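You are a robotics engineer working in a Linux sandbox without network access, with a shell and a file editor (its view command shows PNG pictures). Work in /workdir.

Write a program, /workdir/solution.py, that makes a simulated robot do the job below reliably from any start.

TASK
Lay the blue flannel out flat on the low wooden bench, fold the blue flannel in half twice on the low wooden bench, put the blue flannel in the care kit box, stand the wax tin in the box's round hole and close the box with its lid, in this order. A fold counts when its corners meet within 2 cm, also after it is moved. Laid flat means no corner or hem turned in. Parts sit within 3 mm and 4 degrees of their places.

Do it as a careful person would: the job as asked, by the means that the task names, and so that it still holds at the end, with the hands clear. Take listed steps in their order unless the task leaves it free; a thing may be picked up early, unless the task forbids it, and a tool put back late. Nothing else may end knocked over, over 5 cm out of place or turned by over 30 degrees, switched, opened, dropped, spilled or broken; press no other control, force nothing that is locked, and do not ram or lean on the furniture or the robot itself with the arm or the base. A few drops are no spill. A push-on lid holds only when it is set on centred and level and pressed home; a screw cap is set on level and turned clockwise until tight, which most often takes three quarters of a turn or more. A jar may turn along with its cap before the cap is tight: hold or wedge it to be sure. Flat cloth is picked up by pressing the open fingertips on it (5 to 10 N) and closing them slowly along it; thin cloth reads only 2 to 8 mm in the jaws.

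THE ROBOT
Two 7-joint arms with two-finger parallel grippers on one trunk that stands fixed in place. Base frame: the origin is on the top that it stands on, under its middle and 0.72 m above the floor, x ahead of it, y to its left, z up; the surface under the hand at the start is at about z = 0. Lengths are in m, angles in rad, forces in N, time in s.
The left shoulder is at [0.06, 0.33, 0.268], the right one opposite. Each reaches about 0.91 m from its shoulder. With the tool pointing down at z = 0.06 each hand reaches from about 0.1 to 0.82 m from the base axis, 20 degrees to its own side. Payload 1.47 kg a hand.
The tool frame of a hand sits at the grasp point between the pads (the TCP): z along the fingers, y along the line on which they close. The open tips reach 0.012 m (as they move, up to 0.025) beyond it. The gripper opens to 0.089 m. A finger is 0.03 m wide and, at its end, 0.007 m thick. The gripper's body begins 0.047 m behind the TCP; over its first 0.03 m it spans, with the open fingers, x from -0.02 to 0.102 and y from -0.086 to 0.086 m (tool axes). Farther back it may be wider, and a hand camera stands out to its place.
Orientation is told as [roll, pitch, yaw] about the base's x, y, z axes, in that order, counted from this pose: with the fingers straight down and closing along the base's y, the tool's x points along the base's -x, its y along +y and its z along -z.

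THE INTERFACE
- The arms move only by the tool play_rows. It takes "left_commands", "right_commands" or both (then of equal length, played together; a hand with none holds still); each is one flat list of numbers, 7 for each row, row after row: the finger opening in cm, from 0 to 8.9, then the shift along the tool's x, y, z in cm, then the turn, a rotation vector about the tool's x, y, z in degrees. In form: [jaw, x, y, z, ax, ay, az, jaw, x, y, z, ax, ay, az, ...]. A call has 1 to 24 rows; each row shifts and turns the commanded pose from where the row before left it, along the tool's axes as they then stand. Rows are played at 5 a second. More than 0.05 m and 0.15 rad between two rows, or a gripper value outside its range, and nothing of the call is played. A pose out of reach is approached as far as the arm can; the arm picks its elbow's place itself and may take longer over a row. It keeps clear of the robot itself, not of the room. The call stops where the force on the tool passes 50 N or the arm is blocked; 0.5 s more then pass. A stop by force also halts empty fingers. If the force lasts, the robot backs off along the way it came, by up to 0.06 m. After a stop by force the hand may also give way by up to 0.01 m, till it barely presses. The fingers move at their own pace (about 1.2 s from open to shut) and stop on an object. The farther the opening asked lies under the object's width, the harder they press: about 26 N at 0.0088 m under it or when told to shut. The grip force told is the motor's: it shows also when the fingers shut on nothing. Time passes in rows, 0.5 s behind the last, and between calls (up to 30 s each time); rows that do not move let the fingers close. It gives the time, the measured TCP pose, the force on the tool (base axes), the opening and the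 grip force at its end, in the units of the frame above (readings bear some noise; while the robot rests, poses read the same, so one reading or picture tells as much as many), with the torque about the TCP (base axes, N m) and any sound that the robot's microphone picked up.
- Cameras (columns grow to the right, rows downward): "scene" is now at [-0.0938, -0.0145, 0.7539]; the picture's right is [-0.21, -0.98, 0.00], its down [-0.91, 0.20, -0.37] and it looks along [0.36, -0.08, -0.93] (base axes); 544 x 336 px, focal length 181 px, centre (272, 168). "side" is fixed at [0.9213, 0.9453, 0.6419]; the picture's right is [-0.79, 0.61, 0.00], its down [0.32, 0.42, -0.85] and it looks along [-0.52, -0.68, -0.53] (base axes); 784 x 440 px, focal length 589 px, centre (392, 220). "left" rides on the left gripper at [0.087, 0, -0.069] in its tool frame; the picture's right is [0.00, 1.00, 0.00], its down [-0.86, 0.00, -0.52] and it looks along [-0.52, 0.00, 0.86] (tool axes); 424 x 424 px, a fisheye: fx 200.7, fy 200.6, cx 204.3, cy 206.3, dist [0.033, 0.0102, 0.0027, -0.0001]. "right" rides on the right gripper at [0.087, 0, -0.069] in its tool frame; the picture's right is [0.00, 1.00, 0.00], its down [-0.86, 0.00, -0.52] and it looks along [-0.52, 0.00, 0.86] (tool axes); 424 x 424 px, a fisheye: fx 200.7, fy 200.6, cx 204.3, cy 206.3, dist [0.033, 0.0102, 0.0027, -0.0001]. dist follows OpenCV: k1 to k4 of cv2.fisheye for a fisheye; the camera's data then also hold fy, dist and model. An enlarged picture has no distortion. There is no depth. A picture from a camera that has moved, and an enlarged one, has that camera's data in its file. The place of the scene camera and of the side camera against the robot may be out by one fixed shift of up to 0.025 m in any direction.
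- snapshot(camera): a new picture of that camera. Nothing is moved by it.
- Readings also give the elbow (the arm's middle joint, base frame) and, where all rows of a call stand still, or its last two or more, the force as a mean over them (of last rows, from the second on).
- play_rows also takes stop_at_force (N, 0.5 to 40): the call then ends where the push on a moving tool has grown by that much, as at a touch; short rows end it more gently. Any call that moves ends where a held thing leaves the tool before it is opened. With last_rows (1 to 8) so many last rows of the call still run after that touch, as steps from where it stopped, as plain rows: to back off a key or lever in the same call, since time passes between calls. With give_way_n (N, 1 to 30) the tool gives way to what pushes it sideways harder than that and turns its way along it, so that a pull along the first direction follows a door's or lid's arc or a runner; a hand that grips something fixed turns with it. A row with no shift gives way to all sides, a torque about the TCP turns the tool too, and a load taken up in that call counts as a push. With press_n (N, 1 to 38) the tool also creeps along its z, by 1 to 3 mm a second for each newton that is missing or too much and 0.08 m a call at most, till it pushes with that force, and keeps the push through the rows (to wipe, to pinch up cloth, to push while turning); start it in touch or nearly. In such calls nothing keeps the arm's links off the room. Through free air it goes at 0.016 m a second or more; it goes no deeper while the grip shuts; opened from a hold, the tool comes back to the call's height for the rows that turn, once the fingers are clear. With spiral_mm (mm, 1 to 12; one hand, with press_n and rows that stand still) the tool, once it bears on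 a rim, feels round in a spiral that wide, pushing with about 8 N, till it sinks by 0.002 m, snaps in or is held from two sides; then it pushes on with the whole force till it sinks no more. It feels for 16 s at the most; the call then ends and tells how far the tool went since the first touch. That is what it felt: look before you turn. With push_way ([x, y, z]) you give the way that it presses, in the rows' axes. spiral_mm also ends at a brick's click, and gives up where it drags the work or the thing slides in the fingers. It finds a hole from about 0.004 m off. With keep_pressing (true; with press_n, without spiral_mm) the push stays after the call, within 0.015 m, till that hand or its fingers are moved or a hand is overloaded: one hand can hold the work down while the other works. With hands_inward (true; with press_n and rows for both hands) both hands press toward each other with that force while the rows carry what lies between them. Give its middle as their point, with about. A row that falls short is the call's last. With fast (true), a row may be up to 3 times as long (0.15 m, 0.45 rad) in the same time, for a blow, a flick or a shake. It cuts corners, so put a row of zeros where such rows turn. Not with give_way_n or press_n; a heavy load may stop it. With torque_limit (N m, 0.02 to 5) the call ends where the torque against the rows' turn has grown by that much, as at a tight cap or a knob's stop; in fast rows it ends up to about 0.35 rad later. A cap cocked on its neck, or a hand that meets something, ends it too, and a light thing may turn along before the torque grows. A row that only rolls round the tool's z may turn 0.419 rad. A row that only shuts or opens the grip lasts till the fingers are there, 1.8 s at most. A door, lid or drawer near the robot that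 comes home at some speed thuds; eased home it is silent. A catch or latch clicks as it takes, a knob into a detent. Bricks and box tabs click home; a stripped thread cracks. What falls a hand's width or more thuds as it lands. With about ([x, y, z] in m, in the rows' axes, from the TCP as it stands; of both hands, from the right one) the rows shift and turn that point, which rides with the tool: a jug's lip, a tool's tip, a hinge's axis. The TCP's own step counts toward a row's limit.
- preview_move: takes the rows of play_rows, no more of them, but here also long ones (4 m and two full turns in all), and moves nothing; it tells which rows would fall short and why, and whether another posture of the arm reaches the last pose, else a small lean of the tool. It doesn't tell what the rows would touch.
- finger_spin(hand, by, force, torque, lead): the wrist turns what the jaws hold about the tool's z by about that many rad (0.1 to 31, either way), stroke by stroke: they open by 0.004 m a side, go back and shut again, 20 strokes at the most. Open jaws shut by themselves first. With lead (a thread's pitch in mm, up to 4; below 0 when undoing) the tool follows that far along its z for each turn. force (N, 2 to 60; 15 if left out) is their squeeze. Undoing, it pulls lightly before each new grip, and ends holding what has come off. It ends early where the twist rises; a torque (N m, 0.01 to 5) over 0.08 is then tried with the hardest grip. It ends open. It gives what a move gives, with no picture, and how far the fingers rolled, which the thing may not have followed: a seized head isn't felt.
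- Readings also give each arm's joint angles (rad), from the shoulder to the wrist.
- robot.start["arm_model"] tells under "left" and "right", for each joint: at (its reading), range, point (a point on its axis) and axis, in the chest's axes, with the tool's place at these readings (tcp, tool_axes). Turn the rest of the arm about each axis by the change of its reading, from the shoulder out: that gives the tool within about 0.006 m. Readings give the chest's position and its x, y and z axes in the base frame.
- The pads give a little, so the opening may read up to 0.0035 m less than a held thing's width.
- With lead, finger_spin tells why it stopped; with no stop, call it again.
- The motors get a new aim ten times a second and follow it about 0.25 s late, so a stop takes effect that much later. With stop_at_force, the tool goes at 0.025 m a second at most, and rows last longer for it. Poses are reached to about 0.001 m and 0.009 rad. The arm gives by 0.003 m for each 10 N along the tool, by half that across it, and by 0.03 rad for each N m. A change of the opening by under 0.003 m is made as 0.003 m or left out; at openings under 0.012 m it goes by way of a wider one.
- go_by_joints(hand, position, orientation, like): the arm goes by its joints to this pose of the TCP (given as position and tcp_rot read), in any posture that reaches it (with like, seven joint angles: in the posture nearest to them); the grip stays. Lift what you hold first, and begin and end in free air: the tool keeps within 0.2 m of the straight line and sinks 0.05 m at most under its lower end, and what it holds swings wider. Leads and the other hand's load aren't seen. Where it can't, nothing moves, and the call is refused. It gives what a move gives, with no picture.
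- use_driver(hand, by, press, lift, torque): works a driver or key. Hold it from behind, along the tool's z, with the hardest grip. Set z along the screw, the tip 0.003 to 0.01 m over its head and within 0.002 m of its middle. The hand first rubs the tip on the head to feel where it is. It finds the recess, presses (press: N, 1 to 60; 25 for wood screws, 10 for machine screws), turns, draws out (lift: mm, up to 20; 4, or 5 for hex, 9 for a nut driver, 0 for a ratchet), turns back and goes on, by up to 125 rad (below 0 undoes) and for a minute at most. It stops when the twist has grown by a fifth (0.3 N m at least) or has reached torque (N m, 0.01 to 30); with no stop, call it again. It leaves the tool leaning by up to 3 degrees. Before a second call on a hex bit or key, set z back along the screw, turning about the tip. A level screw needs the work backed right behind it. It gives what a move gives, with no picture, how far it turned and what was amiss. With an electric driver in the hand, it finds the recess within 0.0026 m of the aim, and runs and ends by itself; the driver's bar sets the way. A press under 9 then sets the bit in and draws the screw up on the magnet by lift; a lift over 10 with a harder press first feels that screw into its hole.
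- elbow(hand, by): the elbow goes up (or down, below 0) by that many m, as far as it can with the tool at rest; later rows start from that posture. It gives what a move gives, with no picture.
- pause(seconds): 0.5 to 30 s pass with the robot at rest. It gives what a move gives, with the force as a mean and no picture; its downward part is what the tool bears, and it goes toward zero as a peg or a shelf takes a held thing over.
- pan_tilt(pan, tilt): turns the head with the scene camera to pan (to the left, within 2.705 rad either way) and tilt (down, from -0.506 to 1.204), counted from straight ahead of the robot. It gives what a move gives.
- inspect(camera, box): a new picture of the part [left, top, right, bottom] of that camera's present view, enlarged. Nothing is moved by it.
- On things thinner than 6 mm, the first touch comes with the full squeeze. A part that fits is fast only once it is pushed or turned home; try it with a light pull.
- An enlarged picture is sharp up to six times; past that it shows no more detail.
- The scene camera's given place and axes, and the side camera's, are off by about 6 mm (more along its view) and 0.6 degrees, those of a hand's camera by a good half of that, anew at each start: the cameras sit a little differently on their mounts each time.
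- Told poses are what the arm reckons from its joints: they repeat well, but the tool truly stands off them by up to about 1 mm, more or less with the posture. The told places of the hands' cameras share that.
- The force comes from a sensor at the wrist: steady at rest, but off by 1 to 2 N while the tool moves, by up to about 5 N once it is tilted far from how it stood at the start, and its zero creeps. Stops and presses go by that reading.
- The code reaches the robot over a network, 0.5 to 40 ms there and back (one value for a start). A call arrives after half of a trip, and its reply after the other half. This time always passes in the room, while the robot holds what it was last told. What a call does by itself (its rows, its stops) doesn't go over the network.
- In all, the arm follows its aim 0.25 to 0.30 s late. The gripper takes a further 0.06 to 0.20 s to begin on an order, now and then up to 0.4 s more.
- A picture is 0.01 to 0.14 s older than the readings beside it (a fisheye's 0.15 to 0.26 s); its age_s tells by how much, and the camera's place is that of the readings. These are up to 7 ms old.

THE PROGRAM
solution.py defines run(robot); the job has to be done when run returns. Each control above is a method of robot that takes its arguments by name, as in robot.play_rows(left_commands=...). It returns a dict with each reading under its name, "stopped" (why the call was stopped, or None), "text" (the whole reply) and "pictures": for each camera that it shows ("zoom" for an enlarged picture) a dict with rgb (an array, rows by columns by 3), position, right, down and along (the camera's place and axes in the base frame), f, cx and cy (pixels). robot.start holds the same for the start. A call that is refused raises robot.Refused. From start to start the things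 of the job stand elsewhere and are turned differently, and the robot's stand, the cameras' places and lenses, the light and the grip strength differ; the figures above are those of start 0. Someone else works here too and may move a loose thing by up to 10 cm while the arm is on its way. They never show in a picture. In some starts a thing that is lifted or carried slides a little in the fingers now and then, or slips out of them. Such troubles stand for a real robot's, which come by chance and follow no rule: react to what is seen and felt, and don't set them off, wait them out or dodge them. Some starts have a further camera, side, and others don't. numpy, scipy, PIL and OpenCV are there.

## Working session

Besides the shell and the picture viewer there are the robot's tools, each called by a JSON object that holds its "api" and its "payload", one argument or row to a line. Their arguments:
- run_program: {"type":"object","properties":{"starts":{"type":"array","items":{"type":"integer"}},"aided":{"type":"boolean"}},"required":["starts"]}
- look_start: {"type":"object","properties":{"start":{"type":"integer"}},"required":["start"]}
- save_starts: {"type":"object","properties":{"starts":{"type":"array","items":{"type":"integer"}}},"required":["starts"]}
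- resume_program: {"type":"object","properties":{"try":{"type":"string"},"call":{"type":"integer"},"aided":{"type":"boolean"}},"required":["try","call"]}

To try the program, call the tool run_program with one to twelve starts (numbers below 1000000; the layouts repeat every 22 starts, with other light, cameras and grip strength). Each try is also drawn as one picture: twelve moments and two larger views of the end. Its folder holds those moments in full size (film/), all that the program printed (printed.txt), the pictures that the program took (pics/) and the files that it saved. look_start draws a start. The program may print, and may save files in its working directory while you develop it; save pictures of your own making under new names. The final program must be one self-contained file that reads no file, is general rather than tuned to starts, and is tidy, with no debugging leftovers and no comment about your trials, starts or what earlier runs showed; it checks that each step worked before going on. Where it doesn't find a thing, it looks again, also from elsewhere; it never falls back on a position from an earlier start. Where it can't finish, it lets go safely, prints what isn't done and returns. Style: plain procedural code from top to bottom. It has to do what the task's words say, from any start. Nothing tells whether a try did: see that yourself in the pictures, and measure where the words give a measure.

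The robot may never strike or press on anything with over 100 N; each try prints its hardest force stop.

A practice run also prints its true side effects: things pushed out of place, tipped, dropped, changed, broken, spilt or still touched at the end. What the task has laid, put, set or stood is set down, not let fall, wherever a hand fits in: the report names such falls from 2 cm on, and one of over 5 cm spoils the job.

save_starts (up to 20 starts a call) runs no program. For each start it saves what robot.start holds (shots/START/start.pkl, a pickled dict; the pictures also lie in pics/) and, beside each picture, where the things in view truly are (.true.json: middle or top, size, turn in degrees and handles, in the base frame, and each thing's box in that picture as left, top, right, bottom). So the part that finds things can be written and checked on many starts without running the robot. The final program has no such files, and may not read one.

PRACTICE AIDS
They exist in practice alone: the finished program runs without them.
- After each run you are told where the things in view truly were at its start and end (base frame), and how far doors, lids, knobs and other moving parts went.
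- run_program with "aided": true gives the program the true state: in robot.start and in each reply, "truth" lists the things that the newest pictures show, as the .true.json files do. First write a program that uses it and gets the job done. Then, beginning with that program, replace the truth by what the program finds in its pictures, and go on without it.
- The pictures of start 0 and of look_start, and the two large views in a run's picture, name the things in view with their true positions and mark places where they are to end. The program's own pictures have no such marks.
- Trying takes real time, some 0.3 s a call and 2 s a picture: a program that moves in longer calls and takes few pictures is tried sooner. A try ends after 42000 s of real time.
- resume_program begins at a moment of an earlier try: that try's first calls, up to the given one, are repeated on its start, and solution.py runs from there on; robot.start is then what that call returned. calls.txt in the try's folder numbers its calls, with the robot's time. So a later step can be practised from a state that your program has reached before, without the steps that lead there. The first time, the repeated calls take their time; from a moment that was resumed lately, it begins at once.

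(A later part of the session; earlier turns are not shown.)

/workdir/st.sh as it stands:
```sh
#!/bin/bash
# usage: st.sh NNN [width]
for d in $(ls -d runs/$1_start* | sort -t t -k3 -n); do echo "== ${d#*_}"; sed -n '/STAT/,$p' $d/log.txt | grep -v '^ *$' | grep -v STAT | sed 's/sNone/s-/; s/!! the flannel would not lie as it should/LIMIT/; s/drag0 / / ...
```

```bash
cd /workdir && python3 build.py final 700 && cp -r src src_059
```

```text
(no output)
```

{"api": "run_program", "payload": {
  "starts": [68,69,71,72,76,78,80,81,83,84,86,87],
  "aided": true
}}

```text
start 68: the program ran to its end; ended at 745 s after 436 calls; force stops 0; side effects: none; picture: runs/059_start68/film.png
truly, at the start (base frame, m): blue flannel middle [0.432, 0.044, 0.019], its own corners [[0.438, -0.043, 0.002], [0.503, 0.033, 0.002], [0.438, 0.136, 0.011], [0.352, -0.022, 0.003]], 28% lying open; low wooden bench top [0.297, 0.17, 0.0], turned 45.0 degrees; care kit box inside top [0.711, 0.23, 0.005], turned 45.0 degrees; red wax tin middle [0.129, -0.005, 0.016], turned 31.0 degrees; maple box lid middle [0.242, -0.192, 0.018], turned -38.0 degrees; care kit box middle [0.686, 0.254, 0.022], turned 45.0 degrees
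truly, at the end (base frame, m): blue flannel middle [0.315, 0.193, 0.009], its own corners [[0.351, 0.317, 0.001], [0.178, 0.136, 0.024], [0.307, 0.144, 0.001], [0.464, 0.197, 0.015]], 56% lying open; low wooden bench top [0.297, 0.17, 0.0], turned 45.0 degrees; care kit box inside top [0.711, 0.23, 0.005], turned 45.0 degrees; red wax tin middle [0.129, -0.005, 0.016], turned 31.0 degrees; maple box lid middle [0.242, -0.192, 0.018], turned -38.0 degrees; care kit box middle [0.686, 0.254, 0.022], turned 45.0 degrees
Not done: folding the flannel and putting it in the box, standing the tin in its hole, closing the box (the flannel would not lie as it should).

start 69: the program ran to its end; ended at 869 s after 546 calls; force stops 0; side effects: none; picture: runs/059_start69/film.png
truly, at the start (base frame, m): blue flannel middle [0.4, 0.069, 0.018], its own corners [[0.364, 0.0, 0.001], [0.463, 0.044, 0.002], [0.459, 0.157, 0.008], [0.289, 0.061, 0.003]], 29% lying open; low wooden bench top [0.297, 0.17, 0.0], turned 45.0 degrees; care kit box inside top [0.711, 0.23, 0.005], turned 45.0 degrees; red wax tin middle [0.145, -0.007, 0.016], turned 48.0 degrees; maple box lid middle [0.27, -0.169, 0.018], turned 124.0 degrees; care kit box middle [0.686, 0.254, 0.022], turned 45.0 degrees
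truly, at the end (base frame, m): blue flannel middle [0.7, 0.227, 0.009], its own corners [[0.595, 0.233, 0.01], [0.605, 0.232, 0.006], [0.608, 0.238, 0.006], [0.596, 0.23, 0.014]], 26% lying open; low wooden bench top [0.297, 0.17, 0.0], turned 45.0 degrees; care kit box inside top [0.712, 0.229, 0.005], turned 45.0 degrees; red wax tin middle [0.616, 0.324, 0.021], turned 3.0 degrees; maple box lid middle [0.688, 0.254, 0.056], turned -135.0 degrees; care kit box middle [0.687, 0.254, 0.022], turned 45.0 degrees
Done: the flannel and the tin are in the box and the lid is on.

start 71: the program ran to its end; ended at 900 s after 546 calls; force stops 0; side effects: none; picture: runs/059_start71/film.png
truly, at the start (base frame, m): blue flannel middle [0.444, -0.025, 0.018], its own corners [[0.41, -0.104, 0.007], [0.509, -0.055, 0.002], [0.454, 0.104, 0.001], [0.348, -0.061, 0.003]], 28% lying open; low wooden bench top [0.262, 0.134, 0.0], turned 45.0 degrees; care kit box inside top [0.675, 0.194, 0.005], turned 45.0 degrees; red wax tin middle [0.093, -0.043, 0.016], turned 56.0 degrees; maple box lid middle [0.226, -0.195, 0.018], turned -42.0 degrees
truly, at the end (base frame, m): blue flannel middle [0.68, 0.196, 0.009], its own corners [[0.58, 0.205, 0.006], [0.584, 0.203, 0.015], [0.579, 0.198, 0.013], [0.58, 0.203, 0.011]], 27% lying open; low wooden bench top [0.262, 0.134, 0.0], turned 45.0 degrees; care kit box inside top [0.683, 0.193, 0.005], turned 46.0 degrees; red wax tin middle [0.588, 0.288, 0.021], turned 28.0 degrees; maple box lid middle [0.659, 0.217, 0.056], turned 45.0 degrees; care kit box middle [0.658, 0.217, 0.022], turned 46.0 degrees
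Done: the flannel and the tin are in the box and the lid is on.

start 72: the program ran to its end; ended at 535 s after 370 calls; force stops 0; side effects: none; picture: runs/059_start72/film.png
truly, at the start (base frame, m): blue flannel middle [0.403, 0.004, 0.016], its own corners [[0.372, -0.074, 0.001], [0.463, -0.011, 0.002], [0.434, 0.118, 0.001], [0.284, -0.06, 0.001]], 35% lying open; low wooden bench top [0.332, 0.134, 0.0], turned 45.0 degrees; care kit box inside top [0.746, 0.194, 0.005], turned 45.0 degrees; red wax tin middle [0.157, -0.056, 0.016], turned 46.0 degrees; maple box lid middle [0.31, -0.206, 0.019], turned 157.0 degrees; care kit box middle [0.721, 0.219, 0.022], turned 45.0 degrees
truly, at the end (base frame, m): blue flannel middle [0.744, 0.201, 0.009], its own corners [[0.639, 0.209, 0.011], [0.646, 0.2, 0.009], [0.646, 0.202, 0.007], [0.648, 0.204, 0.006]], 27% lying open; low wooden bench top [0.332, 0.134, 0.0], turned 45.0 degrees; care kit box inside top [0.746, 0.194, 0.005], turned 45.0 degrees; red wax tin middle [0.651, 0.29, 0.021], turned 22.0 degrees; maple box lid middle [0.722, 0.22, 0.056], turned -135.0 degrees
Done: the flannel and the tin are in the box and the lid is on.

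start 76: the program ran to its end; ended at 815 s after 431 calls; force stops 0; side effects: none; picture: runs/059_start76/film.png
truly, at the start (base frame, m): blue flannel middle [0.425, 0.058, 0.017], its own corners [[0.41, -0.025, 0.001], [0.492, 0.045, 0.002], [0.458, 0.158, 0.017], [0.316, -0.005, 0.004]], 32% lying open; low wooden bench top [0.297, 0.099, 0.0], turned 45.0 degrees; care kit box inside top [0.711, 0.159, 0.005], turned 45.0 degrees; red wax tin middle [0.132, -0.084, 0.016], turned 35.0 degrees; maple box lid middle [0.3, -0.265, 0.018], turned 140.0 degrees; care kit box middle [0.686, 0.184, 0.022], turned 45.0 degrees
truly, at the end (base frame, m): blue flannel middle [0.436, 0.04, 0.007], its own corners [[0.421, 0.187, 0.001], [0.474, 0.038, 0.001], [0.558, -0.033, 0.005], [0.395, 0.171, 0.003]], 42% lying open; low wooden bench top [0.297, 0.099, 0.0], turned 45.0 degrees; care kit box inside top [0.711, 0.159, 0.005], turned 45.0 degrees; red wax tin middle [0.132, -0.084, 0.016], turned 35.0 degrees; maple box lid middle [0.3, -0.274, 0.018], turned 139.0 degrees
Not done: folding the flannel and putting it in the box, standing the tin in its hole, closing the box (the flannel would not lie as it should).

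start 78: the program ran to its end; ended at 799 s after 461 calls; force stops 0; side effects: none; picture: runs/059_start78/film.png
truly, at the start (base frame, m): blue flannel middle [0.47, 0.024, 0.017], its own corners [[0.439, -0.069, 0.006], [0.533, -0.004, 0.002], [0.523, 0.118, 0.016], [0.35, -0.02, 0.002]], 34% lying open; low wooden bench top [0.332, 0.134, 0.0], turned 45.0 degrees; care kit box inside top [0.746, 0.194, 0.005], turned 45.0 degrees; red wax tin middle [0.159, -0.041, 0.016], turned 52.0 degrees; maple box lid middle [0.28, -0.231, 0.018], turned -58.0 degrees; care kit box middle [0.721, 0.219, 0.022], turned 45.0 degrees
truly, at the end (base frame, m): blue flannel middle [0.406, 0.042, 0.007], its own corners [[0.338, 0.101, 0.001], [0.328, 0.097, 0.018], [0.318, 0.093, 0.011], [0.341, 0.084, 0.008]], 26% lying open; low wooden bench top [0.332, 0.134, 0.0], turned 45.0 degrees; care kit box inside top [0.746, 0.194, 0.005], turned 45.0 degrees; red wax tin middle [0.159, -0.041, 0.016], turned 52.0 degrees; maple box lid middle [0.28, -0.231, 0.018], turned -58.0 degrees
Not done: folding the flannel and putting it in the box, standing the tin in its hole, closing the box (the flannel would not lie as it should).

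start 80: the program ran to its end; ended at 746 s after 421 calls; force stops 0; side effects: none; picture: runs/059_start80/film.png
truly, at the start (base frame, m): blue flannel middle [0.415, 0.028, 0.018], its own corners [[0.378, -0.056, 0.002], [0.477, 0.006, 0.002], [0.456, 0.149, 0.001], [0.29, -0.001, 0.003]], 34% lying open; low wooden bench top [0.297, 0.17, 0.0], turned 45.0 degrees; care kit box inside top [0.711, 0.23, 0.005], turned 45.0 degrees; red wax tin middle [0.133, -0.009, 0.016], turned 32.0 degrees; maple box lid middle [0.234, -0.159, 0.018], turned 126.0 degrees; care kit box middle [0.686, 0.254, 0.022], turned 45.0 degrees
truly, at the end (base frame, m): blue flannel middle [0.379, 0.178, 0.009], its own corners [[0.429, 0.039, 0.001], [0.453, 0.094, 0.001], [0.35, 0.152, 0.001], [0.251, 0.177, 0.001]], 41% lying open; low wooden bench top [0.297, 0.17, 0.0], turned 45.0 degrees; care kit box inside top [0.711, 0.23, 0.005], turned 45.0 degrees; red wax tin middle [0.133, -0.009, 0.016], turned 32.0 degrees; maple box lid middle [0.234, -0.159, 0.018], turned 126.0 degrees; care kit box middle [0.686, 0.254, 0.022], turned 45.0 degrees
Not done: folding the flannel and putting it in the box, standing the tin in its hole, closing the box (the flannel would not lie as it should).

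start 81: the program ran to its end; ended at 535 s after 369 calls; force stops 0; side effects: none; picture: runs/059_start81/film.png
truly, at the start (base frame, m): blue flannel middle [0.386, 0.048, 0.017], its own corners [[0.338, -0.012, 0.004], [0.444, 0.015, 0.002], [0.451, 0.122, 0.014], [0.267, 0.028, 0.005]], 29% lying open; low wooden bench top [0.297, 0.17, 0.0], turned 45.0 degrees; care kit box inside top [0.711, 0.23, 0.005], turned 45.0 degrees; red wax tin middle [0.126, -0.04, 0.016], turned 70.0 degrees; maple box lid middle [0.284, -0.179, 0.018], turned 112.0 degrees; care kit box middle [0.686, 0.255, 0.022], turned 45.0 degrees
truly, at the end (base frame, m): blue flannel middle [0.709, 0.238, 0.009], its own corners [[0.607, 0.245, 0.009], [0.615, 0.24, 0.008], [0.609, 0.247, 0.006], [0.615, 0.252, 0.019]], 26% lying open; low wooden bench top [0.297, 0.17, 0.0], turned 45.0 degrees; care kit box inside top [0.711, 0.23, 0.005], turned 45.0 degrees; red wax tin middle [0.616, 0.325, 0.021], turned -28.0 degrees; maple box lid middle [0.687, 0.255, 0.056], turned -135.0 degrees; care kit box middle [0.686, 0.255, 0.022], turned 45.0 degrees
Done: the flannel and the tin are in the box and the lid is on.

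start 83: the program ran to its end; ended at 776 s after 512 calls; force stops 0; side effects: none; picture: runs/059_start83/film.png
truly, at the start (base frame, m): blue flannel middle [0.455, 0.062, 0.017], its own corners [[0.452, -0.009, 0.001], [0.529, 0.059, 0.002], [0.454, 0.166, 0.004], [0.364, 0.005, 0.003]], 30% lying open; low wooden bench top [0.297, 0.17, 0.0], turned 45.0 degrees; care kit box inside top [0.711, 0.23, 0.005], turned 45.0 degrees; red wax tin middle [0.112, -0.021, 0.016], turned 51.0 degrees; maple box lid middle [0.25, -0.18, 0.018], turned 116.0 degrees; care kit box middle [0.686, 0.254, 0.022], turned 45.0 degrees
truly, at the end (base frame, m): blue flannel middle [0.718, 0.227, 0.009], its own corners [[0.713, 0.127, 0.017], [0.714, 0.131, 0.006], [0.706, 0.131, 0.006], [0.708, 0.129, 0.007]], 26% lying open; low wooden bench top [0.297, 0.17, 0.0], turned 45.0 degrees; care kit box inside top [0.711, 0.23, 0.005], turned 45.0 degrees; red wax tin middle [0.616, 0.325, 0.021], turned 55.0 degrees; maple box lid middle [0.686, 0.255, 0.056], turned -135.0 degrees; care kit box middle [0.686, 0.254, 0.022], turned 45.0 degrees
Done: the flannel and the tin are in the box and the lid is on.

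start 84: the program ran to its end; ended at 763 s after 478 calls; force stops 0; side effects: none; picture: runs/059_start84/film.png
truly, at the start (base frame, m): blue flannel middle [0.408, 0.036, 0.02], its own corners [[0.391, -0.051, 0.009], [0.468, 0.023, 0.003], [0.429, 0.147, 0.001], [0.32, -0.008, 0.003]], 30% lying open; low wooden bench top [0.297, 0.17, 0.0], turned 45.0 degrees; care kit box inside top [0.711, 0.23, 0.005], turned 45.0 degrees; red wax tin middle [0.12, -0.018, 0.016], turned 53.0 degrees; maple box lid middle [0.208, -0.213, 0.018], turned -135.0 degrees
truly, at the end (base frame, m): blue flannel middle [0.346, 0.129, 0.002], its own corners [[0.552, 0.13, 0.001], [0.356, 0.321, 0.001], [0.142, 0.128, 0.002], [0.357, -0.067, 0.001]], 95% lying open; low wooden bench top [0.297, 0.17, 0.0], turned 45.0 degrees; care kit box inside top [0.711, 0.23, 0.005], turned 45.0 degrees; red wax tin middle [0.12, -0.018, 0.016], turned 53.0 degrees; maple box lid middle [0.208, -0.213, 0.018], turned -135.0 degrees; care kit box middle [0.686, 0.254, 0.022], turned 45.0 degrees
Not done: folding the flannel and putting it in the box, standing the tin in its hole, closing the box (the flannel would not lie as it should).

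start 86: the program ran to its end; ended at 412 s after 272 calls; force stops 0; side effects: none; picture: runs/059_start86/film.png
truly, at the start (base frame, m): blue flannel middle [0.401, -0.029, 0.021], its own corners [[0.386, -0.108, 0.004], [0.452, -0.027, 0.002], [0.402, 0.102, 0.001], [0.32, -0.087, 0.003]], 32% lying open; low wooden bench top [0.297, 0.099, 0.0], turned 45.0 degrees; care kit box inside top [0.711, 0.159, 0.005], turned 45.0 degrees; red wax tin middle [0.13, -0.08, 0.016], turned 69.0 degrees; maple box lid middle [0.244, -0.212, 0.018], turned -50.0 degrees; care kit box middle [0.686, 0.184, 0.022], turned 45.0 degrees
truly, at the end (base frame, m): blue flannel middle [0.708, 0.165, 0.009], its own corners [[0.608, 0.166, 0.009], [0.612, 0.165, 0.008], [0.609, 0.17, 0.007], [0.612, 0.174, 0.01]], 26% lying open; low wooden bench top [0.297, 0.099, 0.0], turned 45.0 degrees; care kit box inside top [0.711, 0.159, 0.005], turned 45.0 degrees; red wax tin middle [0.616, 0.256, 0.021], turned 56.0 degrees; maple box lid middle [0.686, 0.184, 0.056], turned -135.0 degrees
Done: the flannel and the tin are in the box and the lid is on.

start 87: the program ran to its end; ended at 395 s after 238 calls; force stops 0; side effects: none; picture: runs/059_start87/film.png
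truly, at the start (base frame, m): blue flannel middle [0.394, 0.021, 0.018], its own corners [[0.355, -0.051, 0.008], [0.46, -0.01, 0.002], [0.412, 0.144, 0.001], [0.301, -0.01, 0.003]], 28% lying open; low wooden bench top [0.297, 0.17, 0.0], turned 45.0 degrees; care kit box inside top [0.711, 0.23, 0.005], turned 45.0 degrees; red wax tin middle [0.124, -0.025, 0.016], turned 36.0 degrees; maple box lid middle [0.22, -0.213, 0.018], turned -141.0 degrees; care kit box middle [0.686, 0.254, 0.022], turned 45.0 degrees
truly, at the end (base frame, m): blue flannel middle [0.709, 0.238, 0.009], its own corners [[0.607, 0.244, 0.009], [0.612, 0.245, 0.007], [0.609, 0.251, 0.007], [0.618, 0.241, 0.013]], 26% lying open; low wooden bench top [0.297, 0.17, 0.0], turned 45.0 degrees; care kit box inside top [0.71, 0.229, 0.005], turned 45.0 degrees; red wax tin middle [0.614, 0.324, 0.021], turned 1.0 degrees; maple box lid middle [0.685, 0.253, 0.056], turned -135.0 degrees; care kit box middle [0.685, 0.254, 0.022], turned 45.0 degrees
Done: the flannel and the tin are in the box and the lid is on.
```

```bash
cd /workdir && ./st.sh 059 190 | sed -n '1,/start78/p' | sed 's/tease \([lr]\)/t\1/g; s/ sym[-0-9,]*//g'
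```

```text
== start68
 31s s- a0.28 [ 89 100] o0.28 z64: (l2* r3)drag11 tl2(20,24):70 tr3(60,44):60 share0.99 
 70s s- a0.32 [ 95 100] o0.32 z47: (l2* r0) tl2(28,16):70 tr0(60,24):70 share0.42 
 104s s- a0.34 [106 120 178 196] o0.34 z45: (l2* rx) (28,16)z1.9 tl2(28,16):62 
 141s s- a0.43 [ 96 119] o0.43 z40: (l2* rx) (32,58)z1.3 l6.4 (60,60)z0.6 r2.0 span253 
 198s s- a0.88 [221 275 281 294] o0.86 z17: hem0 283 lx:69/rx:51 
 226s s- a0.94 [233 289 290 292] o0.92 z15: (l1* r0) (60,60)z0.7 l2.8 (60,60)z-0.1 r2.8 span257 
 292s s- a0.95 D29/27 [259 286 289 291] o0.94 z17: hem0 299 lx:56/rx:56 
 313s s0 a1.01 D12/12 [290 293 295 296] o0.99 z8: diag 13 in45 pull8.2 
 332s s0 a1.01 D-3/-3 [292 292 293 296] o1.00 z8: way128 turn-7 tip0.35 l2.4/r2.8 l2.4/r2.8 
 373s s1 a0.52 [2 3] o0.51 z12: hem r way-7 turn-45 tip0.55 r3.6/l4.0 l4.0/r3.6 
 416s s2 a0.28 [28] o0.27 z27: 0(7 -2 z8) 1(-20 5 z9) 2(5 -3 z4) 3(7 -1 z6) dress5 
 431s s- a0.28 [28] o0.27 z28: 0(7 -0 z7) 1(-20 5 z8) 2(5 -4 z3) 3(7 -1 z5) !! the flannel doesn't lie neatly 
 433s s2 a0.27 [28] o0.27 z28: askew0.0/1.1 peel174/104 skim l5.6/r5.2 skim l0.0/r6.4 skim l6.0/r4.4 skim l0.4 !! the fingers caught nothing 
 543s s2 a0.25 [28] o0.26 z28: askew0.0/1.1 peel173/94 skim l4.0/r4.0 span102 
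 579s s- a0.46 [10 12] o0.46 z27: askew0.0/1.1 peel-53/97 skim l3.6/r0.8 skim l4.0/r2.4 skim l3.6 skim l3.2 span129 
 669s s- a0.33 [27 69] o0.33 z42: askew0.0/1.1 peel-166/184 skim l3.6/r8.0 skim l3.6/r3.2 skim l2.8 span192 LIMIT
== start69
 32s s- a0.30 [ 97 108] o0.29 z58: (l2* r3)drag36 tl2(60,28):70 tr3(60,18):70 share0.63 
 67s s- a0.33 [118 119] o0.32 z58: (lx r1*)drag458 tr1(22,24):70 
 102s s- a0.39 [121 141 166 211] o0.38 z58: (l2* rx)drag207 (32,44)z0.7 l2.7 (lx* r3) (60,56)z0.1 r2.4 span257 
 180s s- a0.82 [194 280 284 292] o0.80 z26: (l1* r0) (60,60)z1.0 l2.7 (60,60)z0.4 r2.4 span257 
 248s s- a0.98 D19/15 [280 282 284 296] o0.96 z15: hem0 300 lx:39/rx:39 
 269s s0 a1.01 D16/13 [290 292 293 294] o1.00 z11: diag 13 in45 pull8.6 
 290s s0 a0.99 D-3/-6 [287 290 291 293] o0.97 z10: way134 turn0 tip0.35 l2.7/r2.7 l2.7/r2.7 
 328s s- a0.53 [17 29] o0.52 z15: !! the flannel doesn't lie neatly 
 330s s- a0.53 [17 29] o0.52 z15: askew0.0/0.0 peel-47/255 skim l4.5/r2.7 skim l3.3 skim l2.7 span263 
 412s s- a0.84 D1/6 [254 256 270 286] o0.84 z20: hem0 292 lx:67/rx:67 
 437s s- a0.99 D6/11 [289 289 289 293] o0.98 z10: hem1 279 l2:0/r1:38 
 458s s- a0.97 D12/14 [280 286 288 295] o0.97 z10: hem2 284 lx:35/rx:35 
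 479s s- a1.00 D0/7 [286 292 295 296] o0.99 z7: hem0 294 lx:45/rx:45 
 505s s- a0.86 [239 278 295 295] o0.89 z6: (l2* r3) (60,60)z0.5 l2.4 (60,60)z0.2 r2.4 span262 
 565s s- a0.99 D2/-3 [284 285 296 298] o0.96 z16: hem0 305 lx:36/rx:36 
 586s s0 a1.02 D-0/1 [295 296 296 296] o1.00 z6: way-44 turn0 tip0.35 l2.7/r2.7 l2.7/r2.7 
 629s s1 a0.52 [2 2] o0.53 z11: hem l way-7 turn-53 tip0.55 l3.3/r3.9 l4.8/r3.6 l4.8/r3.3 
 697s s2 a0.27 [29] o0.26 z21: 0(6 8 z6) 1(1 4 z1) 2(-12 -14 z1) 3(5 2 z10) dress5 
 710s s2 a0.27 [32] o0.27 z19: 0(7 8 z3) 1(1 3 z1) 2(-13 -17 z1) 3(6 7 z6) l6.0 l3.9 l3.9 
 740s s3 a0.26 [16] o0.26 z21: 0(3 2 z14) 1(0 0 z6) 2(-6 3 z6) 3(3 -4 z17) dress5 
 753s s3 a0.27 [16] o0.27 z24: 0(4 4 z10) 1(-2 -4 z6) 2(-8 -1 z6) 3(6 2 z13) @755
 l51.6 held x8.1 z-15.0 s1.20/1.09 !! the tin has slid in the fingers l51.3 held x0.4 z-13.0 s1.07/1.09 touch8.4 spiral-0.4 top37.2 tin off1.9 @818
 lid z11.5 t0.6 l24.0 held x-1.1 z0.5 a-0.0 s1.00 touch0.5 lid z49.4 t0.4 top48.1 pressed48.1 @867
== start71
 31s s- a0.28 [ 76 111] o0.28 z54: (l2* r3)drag35 tr3(60,32):46 
 68s s- a0.33 [111 130 167 201] o0.32 z47: (l2* r3) (56,52)z0.4 l3.0 (60,50)z0.2 r3.0 span245 
 133s s- a0.95 D32/29 [264 280 284 290] o0.94 z16: hem0 293 lx:50/rx:50 
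 156s s0 a1.01 D15/10 [290 290 294 294] o0.99 z8: diag 13 in45 pull7.8 
 177s s0 a1.02 D1/-1 [290 294 294 295] o1.00 z8: way-50 turn-7 tip0.35 l3.0/r3.0 l3.0/r3.0 
 215s s1 a0.53 [5 8] o0.51 z10: hem l way17 turn-22 tip0.55 l3.7/r3.7 l3.7/r3.7 
 261s s- a0.28 [29] o0.27 z28: 0(9 -0 z2) 1(7 -7 z1) 2(-17 9 z4) 3(2 -2 z12) !! the flannel doesn't lie neatly 
 263s s- a0.28 [29] o0.27 z28: askew0.0/1.1 peel-164/106 skim l3.0/r7.0 skim r4.1 span102 
 323s s- a0.24 [109] o0.24 z45: askew0.0/1.1 peel30/110 skim l3.0/r4.8 skim r2.2 span106 
 394s s- a0.66 [ 99 201 257 267] o0.64 z29: (l0* r1) tr1(28,38):70 
 429s s- a0.74 [118 198 281 281] o0.72 z24: (l0* r1) (60,60)z0.1 l3.3 (32,60)z0.1 r3.0 span249 
 504s s- a0.97 D-1/3 [263 277 284 290] o0.93 z16: hem0 275 lx:37/rx:37 
 528s s0 a1.01 D7/6 [289 292 294 294] o0.99 z7: diag 31 in45 pull6.4 
 548s s0 a1.02 D0/-2 [293 293 294 296] o0.98 z8: way-53 turn-7 tip0.35 l3.0/r3.0 l3.0/r3.0 
 586s s1 a0.52 [4 5] o0.51 z11: hem l way6 turn-30 tip0.55 l4.8/r4.4 l4.8/r4.1 
 631s s2 a0.27 [13] o0.27 z21: 0(-6 1 z1) 1(-1 0 z10) 2(7 -1 z3) 3(1 -0 z3) dress5 
 644s s2 a0.27 [14] o0.27 z20: 0(-7 1 z1) 1(0 1 z7) 2(6 -1 z2) 3(0 -0 z2) l6.3 l4.1 l4.1 
 670s s3 a0.26 [14] o0.26 z24: 0(-1 4 z6) 1(-4 -4 z17) 2(5 -0 z14) 3(1 1 z11) dress4 
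 682s s3 a0.26 [10] o0.26 z24: 0(-2 3 z6) 1(-2 -2 z15) 2(4 -1 z13) 3(0 1 z11) @684
 l10.4 !! the fingers missed l51.4 held x-0.0 z-13.0 s1.07/1.10 touch0.6 top36.5 tin off2.0 @778
 refused !! the left hand was stopped on its way: the left hand fell short refused lid z11.1 t0.4 l24.1 !! stopped in row 21 (left hand): the held thing left the tool;  lid z11.1 t0.4 l24.1 
== start72
 33s s- a0.35 [ 89 111] o0.35 z52: (l2* rx)drag195 tl2(60,30):70 
 62s s- a0.32 [ 89 111] o0.33 z54: (l2* rx)drag139 tl2(28,48):70 
 89s s- a0.37 [103 105] o0.37 z48: (l2* rx)drag120 (34,60)z0.6 l2.7 (lx* r0) (60,16)z5.0 tr0(60,16):70 (lx* r1) (42,42)z2.6 tr1(42,42):70 (lx* r1) (60,60)z-0.8 r11.9 span246 
 236s s- a0.92 D16/12 [266 277 286 295] o0.92 z24: hem0 279 lx:51/rx:51 
 256s s0 a0.99 D21/19 [290 290 293 295] o0.98 z6: diag 31 in45 pull10.6 
 278s s0 a1.01 D1/-1 [294 295 296 296] o1.00 z5: way-51 turn-15 tip0.35 UNDER l3.2/r3.2 l3.2/r2.7 
 318s s1 a0.52 [4 5] o0.51 z12: hem l way-6 turn-45 tip0.55 l4.1/r4.3 l4.1/r4.3 
 364s s2 a0.28 [22] o0.27 z28: 0(4 1 z5) 1(6 -4 z3) 2(4 -1 z1) 3(-14 4 z1) dress5 
 379s s2 a0.28 [22] o0.27 z27: 0(4 1 z6) 1(6 -5 z3) 2(4 -1 z1) 3(-14 4 z1) l6.5 l3.5 l3.5 
 407s s3 a0.26 [6] o0.25 z26: 0(-1 2 z12) 1(1 -4 z10) 2(2 1 z7) 3(-2 1 z6) dress5 
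 421s s3 a0.27 [12] o0.27 z25: 0(0 8 z11) 1(2 -3 z9) 2(1 -3 z7) 3(-3 -2 z6) @423
 l51.6 held x5.7 z-13.0 s1.23/0.97 !! the tin has slid in the fingers l51.6 held x-0.4 z-13.0 s1.15/1.07 touch0.5 top37.1 tin off1.0 @485
 lid z12.3 t1.0 l24.0 held x0.3 z0.7 a-0.2 s0.96 touch0.1 lid z49.3 t0.6 top48.1 pressed48.1 @533
== start76
 30s s- a0.33 [ 96 108] o0.32 z53: (l2* r3) tl2(24,38):70 tr3(60,46):70 share0.55 
 70s s- a0.34 [106 115] o0.33 z52: (l2* r3) tl2(46,16):54 
 99s s- a0.39 [109 111] o0.39 z47: (l2* r3) (44,16)z0.9 l2.9 (60,54)z0.4 r2.4 span265 
 165s s- a0.90 D17/20 [244 281 281 292] o0.89 z30: hem0 289 lx:70/rx:70 
 190s s0 a0.99 D21/24 [285 291 291 292] o0.98 z7: diag 13 in45 pull12.1 
 210s s0 a0.99 D0/3 [289 289 291 293] o0.98 z8: diag 13 in45 pull5.3 
 231s s0 a0.99 D-1/3 [289 289 291 292] o0.96 z8: diag 13 in45 pull5.3 
 250s s0 a0.99 D-1/2 [289 289 291 292] o0.98 z8: way-60 turn-15 tip0.35 l2.9/r2.9 l2.9/r2.9 
 290s s1 a0.51 [4 6] o0.51 z10: hem l way8 turn-22 tip0.55 l4.3/r3.1 l4.3/r3.1 
 335s s- a0.27 [16] o0.26 z22: 0(7 1 z2) 1(2 -2 z1) 2(-9 4 z1) 3(0 -4 z7) !! the flannel doesn't lie neatly 
 337s s2 a0.27 [16] o0.26 z22: askew0.0/1.1 peel-174/103 skim l3.1/r0.0 skim r0.0 skim r6.5 skim r1.2 !! the fingers caught nothing 
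 443s s2 a0.26 [18] o0.26 z23: askew0.0/1.1 peel-176/97 skim l3.1/r3.6 span105 
 486s s- a0.45 [ 6 15] o0.44 z27: askew0.0/1.1 peel139/82 skim l4.1/r2.4 skim l5.3 skim l4.8 skim l5.3 span102 refused 
 579s s- a0.27 [27 44] o0.28 z54: askew0.0/1.1 peel-37/94 skim l4.3/r0.0 skim l6.5/r0.0 skim l1.7/r3.6 skim l4.8/r3.1 span102 
 688s s- a0.42 [ 25 111] o0.42 z26: askew0.0/1.1 peel34/206 skim l0.5/r2.4 skim l1.7 skim l0.7 skim l0.0 !! the fingers caught nothing LIMIT
== start78
```

```bash
cd /workdir && ./st.sh 059 190 | sed -n '/start78/,$p' | sed 's/tease \([lr]\)/t\1/g; s/ sym[-0-9,]*//g'
```

```text
== start78
 30s s- a0.34 [102 114] o0.34 z51: (l2 r3*) tl2(60,30):70 tr3(60,46):70 share0.42 
 65s s- a0.36 [114 118] o0.35 z51: (l2* r3) (32,36)z1.5 tl2(32,36):70 
 101s s- a0.37 [113 130 157 193] o0.36 z45: (l2* r3) (28,58)z1.5 l2.4 (60,48)z-0.3 r1.9 span261 
 161s s- a0.96 D8/7 [274 275 283 293] o0.95 z16: hem0 277 lx:39/rx:39 
 186s s- a1.00 D19/17 [288 290 291 293] o0.99 z9: hem1 289 lx:31/rx:31 
 207s s- a1.01 D9/7 [289 294 294 295] o1.00 z9: hem2 291 lx:30/rx:30 
 231s s- a1.00 D16/16 [288 289 292 296] o0.99 z8: hem0 292 lx:28/rx:8 
 250s s- a1.00 D15/14 [289 289 293 296] o0.99 z8: (l1* r0) (60,60)z0.8 l2.9 (60,60)z0.0 r2.4 span251 
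 317s s- a0.98 D13/16 [281 284 286 286] o0.98 z13: hem0 295 lx:33/rx:33 
 338s s- a1.01 D20/16 [287 291 292 294] o1.00 z11: hem1 290 lx:31/rx:31 
 360s s0 a1.01 D16/13 [286 294 295 296] o1.00 z11: diag 13 in45 pull8.6 
 381s s0 a1.00 D-1/-6 [288 292 294 295] o0.99 z11: way124 turn-7 tip0.35 l2.9/r2.9 l2.9/r2.9 
 422s s1 a0.52 [3 9] o0.51 z13: hem r way-3 turn-38 tip0.55 r2.9/l3.5 r3.2/l4.0 r2.9/l4.0 l4.0/r2.4 
 518s s- a0.29 [59] o0.29 z25: 0(-10 16 z9) 1(-24 19 z1) 2(17 -22 z1) 3(18 -13 z5) !! the flannel doesn't lie neatly 
 520s s- a0.29 [59] o0.29 z25: askew0.0/1.1 peel173/89 skim l2.4/r1.9 skim r3.5 span85 
 581s s- a0.48 [34 34] o0.47 z28: askew1.1/1.1 peel-133/225 skim l2.4/r2.4 span233 
 623s s- a0.96 D16/12 [267 278 280 281] o0.93 z17: hem0 288 lx:40/rx:40 
 645s s- a1.01 D13/5 [280 284 293 294] o0.99 z17: hem1 283 lx:31/rx:35 
 666s s0 a1.02 D1/-6 [291 291 292 294] o1.00 z13: diag 02 in45 pull4.6 
 687s s0 a1.02 D7/0 [291 291 292 295] o1.00 z13: way-56 turn-15 tip0.35 l2.9/r2.9 l2.9/r2.9 
 726s s1 a0.53 [ 7 25] o0.51 z14: hem l way11 turn-22 tip0.55 l2.9/r4.0 l4.8/r4.0 l4.8/r4.0 
 796s s- a0.28 [25] o0.26 z20: 0(-8 6 z1) 1(3 4 z18) 2(13 2 z11) 3(-8 -12 z8) !! the flannel doesn't lie neatly LIMIT
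== start80
 31s s- a0.34 [104 117] o0.34 z57: (l2* rx)drag217 (60,60)z-0.2 l2.9 (lx* r3) (60,60)z-0.1 r2.9 span257 
 117s s- a0.97 D12/12 [270 285 289 294] o0.96 z16: hem0 306 lx:43/rx:43 
 139s s0 a1.00 D19/18 [288 290 292 294] o0.99 z6: diag 13 in45 pull10.1 
 159s s0 a1.00 D2/-1 [290 293 294 294] o0.99 z6: way-47 turn0 tip0.35 l3.1/r2.9 l2.9/r2.9 
 199s s1 a0.52 [1 4] o0.51 z11: hem l way-2 turn-45 tip0.55 l3.9/r4.4 l3.9/r4.4 
 245s s- a0.28 [27] o0.27 z29: 0(9 -1 z2) 1(6 -6 z1) 2(-16 8 z2) 3(0 -1 z8) !! the flannel doesn't lie neatly 
 247s s2 a0.27 [27] o0.27 z29: askew0.0/1.1 peel175/101 skim l3.9/r6.0 skim r3.9 span97 
 304s s- a0.27 [23 88] o0.26 z37: askew0.0/1.1 peel32/110 skim l2.9/r9.9 skim r2.9 span106 
 367s s- a0.58 [118 175 223 232] o0.56 z42: (l0* rx)drag40 trx(42,46):70 
 404s s- a0.60 [118 210 218 231] o0.59 z38: (l0* r1) tr1(40,16):70 
 445s s- a0.60 [117 205 221 248] o0.59 z34: (l0* r3)drag32 (60,60)z0.8 l2.9 (60,60)z0.8 r2.9 span251 
 521s s- a0.97 D1/-7 [282 284 287 291] o0.96 z14: hem0 301 lx:36/rx:36 
 541s s0 a1.00 D-1/-5 [288 290 294 295] o1.00 z11: diag 02 in45 pull6.0 
 560s s0 a1.00 D8/6 [290 291 293 295] o0.98 z11: way133 turn0 tip0.35 l2.9/r2.9 l2.9/r2.9 
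 600s s1 a0.52 [2 3] o0.50 z14: hem r way-9 turn-53 tip0.55 r6.0/l3.6 l3.6/r4.4 
 644s s- a0.28 [20] o0.27 z15: 0(-11 3 z2) 1(5 -4 z5) 2(7 1 z8) 3(-2 0 z8) !! the flannel doesn't lie neatly 
 646s s2 a0.27 [20] o0.27 z15: askew0.0/1.1 peel171/99 skim l6.0/r3.1 skim l1.6 skim l0.0 skim l3.1 span107 LIMIT
== start81
 31s s- a0.29 [ 81 108] o0.29 z58: (l2* rx)drag219 tl2(60,20):70 
 59s s- a0.35 [ 96 107] o0.35 z45: (l2* rx)drag208 tl2(60,16):70 
 87s s- a0.39 [111 122 178 203] o0.40 z38: (l2* rx)drag229 (60,58)z0.4 l2.3 (lx* r0) (60,22)z5.6 tr0(60,22):70 (lx* r3) (60,60)z-0.3 r6.8 span249 
 194s s- a0.87 D37/30 [253 256 278 287] o0.86 z29: hem0 283 lx:63/rx:49 
 222s s0 a0.99 D20/15 [289 290 291 294] o0.97 z11: diag 13 in45 pull9.3 
 242s s0 a1.01 D8/2 [290 293 296 296] o1.00 z10: diag 13 in45 pull5.2 
 262s s0 a1.00 D4/-3 [289 293 294 296] o0.99 z10: way-59 turn-15 tip0.35 l2.3/r2.7 l2.3/r2.7 
 301s s1 a0.51 [ 5 12] o0.51 z12: hem l way-6 turn-38 tip0.55 l4.9/r4.6 l4.6/r4.2 
 344s s2 a0.27 [19] o0.26 z22: 0(7 3 z1) 1(4 -9 z1) 2(-10 5 z4) 3(-2 1 z14) dress5 
 359s s2 a0.27 [19] o0.26 z22: 0(7 3 z1) 1(4 -9 z1) 2(-10 5 z4) 3(-1 2 z13) l5.7 l4.2 l3.4 
 384s s3 a0.26 [15] o0.26 z28: 0(4 3 z9) 1(2 -6 z8) 2(1 3 z6) 3(-7 -0 z18) dress4 
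 399s s3 a0.26 [16] o0.26 z28: 0(4 3 z9) 1(2 -7 z8) 2(1 3 z6) 3(-7 2 z19) @401
 l52.1 !! stopped in row 19 (left hand): the held thing left the tool;  !! stopped in row 4 (left hand): the force on the tool changed by as much as was asked;  l50.9 held x0.7 z-15.0 s1.01/
 lid z11.5 t0.6 l23.9 held x1.0 z-1.1 a0.0 s1.00 touch0.7 lid z48.6 t0.3 top47.1 pressed47.1 @533
== start83
 30s s- a0.31 [ 89 103] o0.30 z50: (l2* r3)drag47 tl2(60,20):70 tr3(60,16):62 share0.82 
 64s s- a0.38 [127 134 171 225] o0.39 z56: (l2* rx)drag162 tl2(60,22):70 
 91s s- a0.50 [118 159 229 245] o0.50 z55: (l2* r3) (60,60)z0.1 l2.4 (60,60)z0.0 r2.8 span257 
 157s s- a0.96 D20/11 [279 284 288 288] o0.95 z19: hem0 301 lx:41/rx:41 
 182s s- a1.00 D32/22 [283 286 287 288] o0.99 z11: (l1* rx)drag217 (60,60)z0.5 l2.8 (lx* r0) (60,60)z0.2 r2.8 span257 
 272s s- a0.97 D29/12 [276 279 285 294] o0.96 z15: (l1* r0) (60,60)z0.8 l7.6 (60,22)z0.1 r3.2 span247 
 337s s- a0.90 [228 280 281 287] o0.88 z16: (lx r0*)drag298 tr0(46,36):70 
 377s s- a0.99 D29/18 [285 286 287 289] o0.98 z15: hem0 297 l1:39/rx:39 
 400s s- a0.95 D23/10 [281 281 287 291] o0.96 z13: hem1 274 lx:40/rx:40 
 424s s- a1.01 D17/9 [287 287 294 294] o1.00 z14: hem2 291 lx:30/rx:30 
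 444s s0 a1.01 D6/0 [291 292 293 296] o0.99 z11: diag 13 in45 pull4.5 
 463s s0 a1.01 D1/-6 [289 292 294 297] o0.99 z11: way135 turn0 tip0.35 l2.8/r2.8 l2.8/r2.8 
 503s s1 a0.52 [ 5 11] o0.53 z11: hem r way-8 turn-53 tip0.55 r2.8/l4.0 r3.6/l3.6 l3.6/r3.6 
 573s s2 a0.28 [77] o0.26 z27: 0(19 7 z12) 1(-54 -17 z1) 2(16 5 z1) 3(19 6 z1) dress5 
 590s s2 a0.28 [78] o0.27 z27: 0(18 7 z9) 1(-54 -18 z1) 2(16 5 z1) 3(20 5 z1) l4.0 l4.0 l3.6 
 616s s3 a0.25 [14] o0.26 z20: 0(-3 1 z18) 1(-3 3 z6) 2(3 -3 z6) 3(2 -1 z8) dress5 
 631s s3 a0.26 [14] o0.26 z21: 0(-0 4 z17) 1(-4 1 z6) 2(2 -4 z6) 3(2 -1 z7) @633
 l0.0 !! the fingers missed l51.2 held x0.7 z-13.0 s1.09/1.07 touch-0.2 top36.8 tin off1.0 @724
 lid z12.0 t0.6 l24.0 held x-0.6 z0.1 a0.2 s0.93 touch0.4 lid z49.0 t0.2 top47.5 pressed47.5 @773
== start84
 33s s- a0.30 [ 83 107] o0.30 z64: (l2* r3) tl2(60,30):70 tr3(60,42):70 share0.66 refused 
 69s s- a0.36 [ 96 110] o0.37 z54: (l2* r3) (60,48)z0.3 l2.5 (60,60)z0.0 r2.8 span262 
 140s s- a0.85 D58/58 [243 258 284 294] o0.84 z27: (l1* r0) (60,52)z0.8 l3.1 (60,60)z0.0 r2.8 span245 
 210s s- a0.98 D17/19 [278 280 280 296] o0.99 z12: hem0 290 lx:40/rx:40 
 231s s0 a1.01 D16/18 [289 290 291 295] o0.99 z9: diag 13 in45 pull10.1 
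 254s s- a0.97 D-6/-4 [284 285 287 293] o0.95 z9: hem1 282 lx:36/rx:36 
 276s s0 a0.98 D-9/-7 [285 288 291 292] o0.98 z9: way126 turn-7 tip0.35 l3.6/r2.8 l2.5/r2.8 
 316s s- a0.52 [13 25] o0.51 z15: !! the flannel doesn't lie neatly 
 318s s- a0.52 [13 25] o0.51 z15: askew0.0/0.0 peel-55/252 skim l2.8/r2.8 span260 
 359s s- a0.88 D3/1 [244 245 290 292] o0.87 z17: hem0 296 lx:62/rx:62 
 378s s- a0.96 D3/-0 [264 266 293 294] o0.95 z8: hem1 277 lx:39/rx:39 
 398s s- a0.96 D2/1 [265 267 294 294] o0.94 z8: hem2 279 lx:38/rx:38 
 420s s- a0.96 D2/2 [265 266 295 297] o0.95 z8: hem0 295 l1:41/rx:41 
 443s s- a0.87 D10/2 [241 254 296 297] o0.88 z8: (l1* rx)drag424 (60,60)z1.0 l2.8 !! no second corner can be taken 
 527s s- a0.82 [154 266 267 285] o0.80 z24: hem0 279 lx:43/rx:43 
 547s s- a0.86 [174 266 287 289] o0.84 z24: (l0* rx) (60,60)z1.1 l2.8 (60,60)z0.9 r8.1 span245 
 620s s- a0.96 D25/14 [263 279 290 291] o0.96 z15: hem0 282 lx:39/rx:39 
 638s s- a0.98 D21/12 [266 289 290 295] o0.96 z15: hem1 283 lx:35/rx:35 
 658s s- a0.99 D26/15 [267 289 289 293] o0.98 z15: hem2 289 lx:31/rx:31 
 682s s- a0.99 D15/4 [269 291 293 294] o0.98 z16: hem0 283 lx:27/rx:27 
 702s s- a0.99 D22/10 [267 288 293 293] o0.98 z15: (l1* r2) (38,60)z0.2 l2.8 (60,60)z-0.1 r2.5 span251 LIMIT
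== start86
 35s s- a0.32 [ 69 105] o0.32 z66: (l2* rx)drag224 tl2(60,28):70 
 64s s- a0.42 [ 91 104] o0.43 z66: (l2* rx)drag148 (60,60)z0.0 l2.9 (lx* r3) (60,60)z0.2 r2.5 span257 
 147s s- a0.99 D18/15 [280 285 290 291] o0.98 z13: hem0 299 lx:39/rx:39 
 168s s0 a1.00 D18/18 [289 289 292 293] o0.98 z7: diag 13 in45 pull10.4 
 187s s0 a1.00 D1/-0 [288 292 293 294] o0.99 z8: way-52 turn-7 tip0.35 l2.9/r2.9 l2.9/r2.9 
 227s s1 a0.52 [2 4] o0.51 z10: hem l way-8 turn-45 tip0.55 l4.7/r3.2 l4.7/r3.2 
 265s s2 a0.27 [18] o0.27 z20: 0(7 1 z2) 1(3 -3 z1) 2(-11 5 z3) 3(1 -3 z9) dress5 
 278s s2 a0.27 [18] o0.27 z19: 0(6 0 z2) 1(3 -4 z1) 2(-11 5 z3) 3(2 -1 z7) l6.1 l4.0 l3.6 
 303s s3 a0.26 [11] o0.26 z24: 0(4 0 z9) 1(2 -3 z8) 2(1 2 z7) 3(-7 1 z12) dress5 
 317s s3 a0.26 [9] o0.26 z22: 0(3 -0 z9) 1(1 -4 z8) 2(-0 2 z7) 3(-4 3 z10) @319
 l51.1 held x0.7 z-13.0 s1.05/0.84 touch0.5 top36.1 tin off1.8 @359
 lid z11.5 t1.0 l23.9 held x0.9 z-0.6 a-0.1 s1.00 touch0.2 lid z48.7 t0.7 top47.2 pressed47.2 @409
== start87
 32s s- a0.28 [ 68 113] o0.28 z51: (l2* r3)drag40 (58,54)z-0.4 l2.9 (58,52)z0.4 r2.9 span251 
 105s s- a0.96 D25/30 [276 278 285 289] o0.94 z15: hem0 283 lx:40/rx:40 
 129s s0 a1.01 D16/19 [287 289 295 297] o0.99 z9: diag 13 in45 pull10.5 
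 152s s0 a1.01 D-1/1 [289 293 297 297] o1.00 z7: way-56 turn-7 tip0.35 l2.9/r2.9 l2.9/r2.9 
 192s s1 a0.52 [3 6] o0.51 z11: hem l way11 turn-22 tip0.55 l4.1/r4.1 l4.1/r4.1 
 239s s2 a0.27 [17] o0.27 z16: 0(7 0 z2) 1(1 -4 z1) 2(-10 5 z1) 3(2 -1 z8) dress5 
 253s s2 a0.27 [17] o0.27 z16: 0(6 -0 z2) 1(1 -4 z1) 2(-10 5 z1) 3(2 -0 z8) l6.4 l4.1 l4.1 
 282s s3 a0.25 [16] o0.26 z26: 0(4 3 z9) 1(0 0 z7) 2(-3 6 z7) 3(-2 -9 z13) dress4 
 295s s3 a0.26 [14] o0.26 z25: 0(4 2 z9) 1(0 -0 z7) 2(-3 5 z7) 3(-1 -7 z13) @297
 l50.8 held x-0.7 z-11.0 s1.04/1.07 touch9.3 spiral-0.3 top36.0 tin off2.9 @346
 lid z11.1 t0.1 l24.1 held x-0.6 z2.6 a-0.1 s1.00 touch0.1 lid z49.4 t0.1 top46.8 pressed46.8 @393
```

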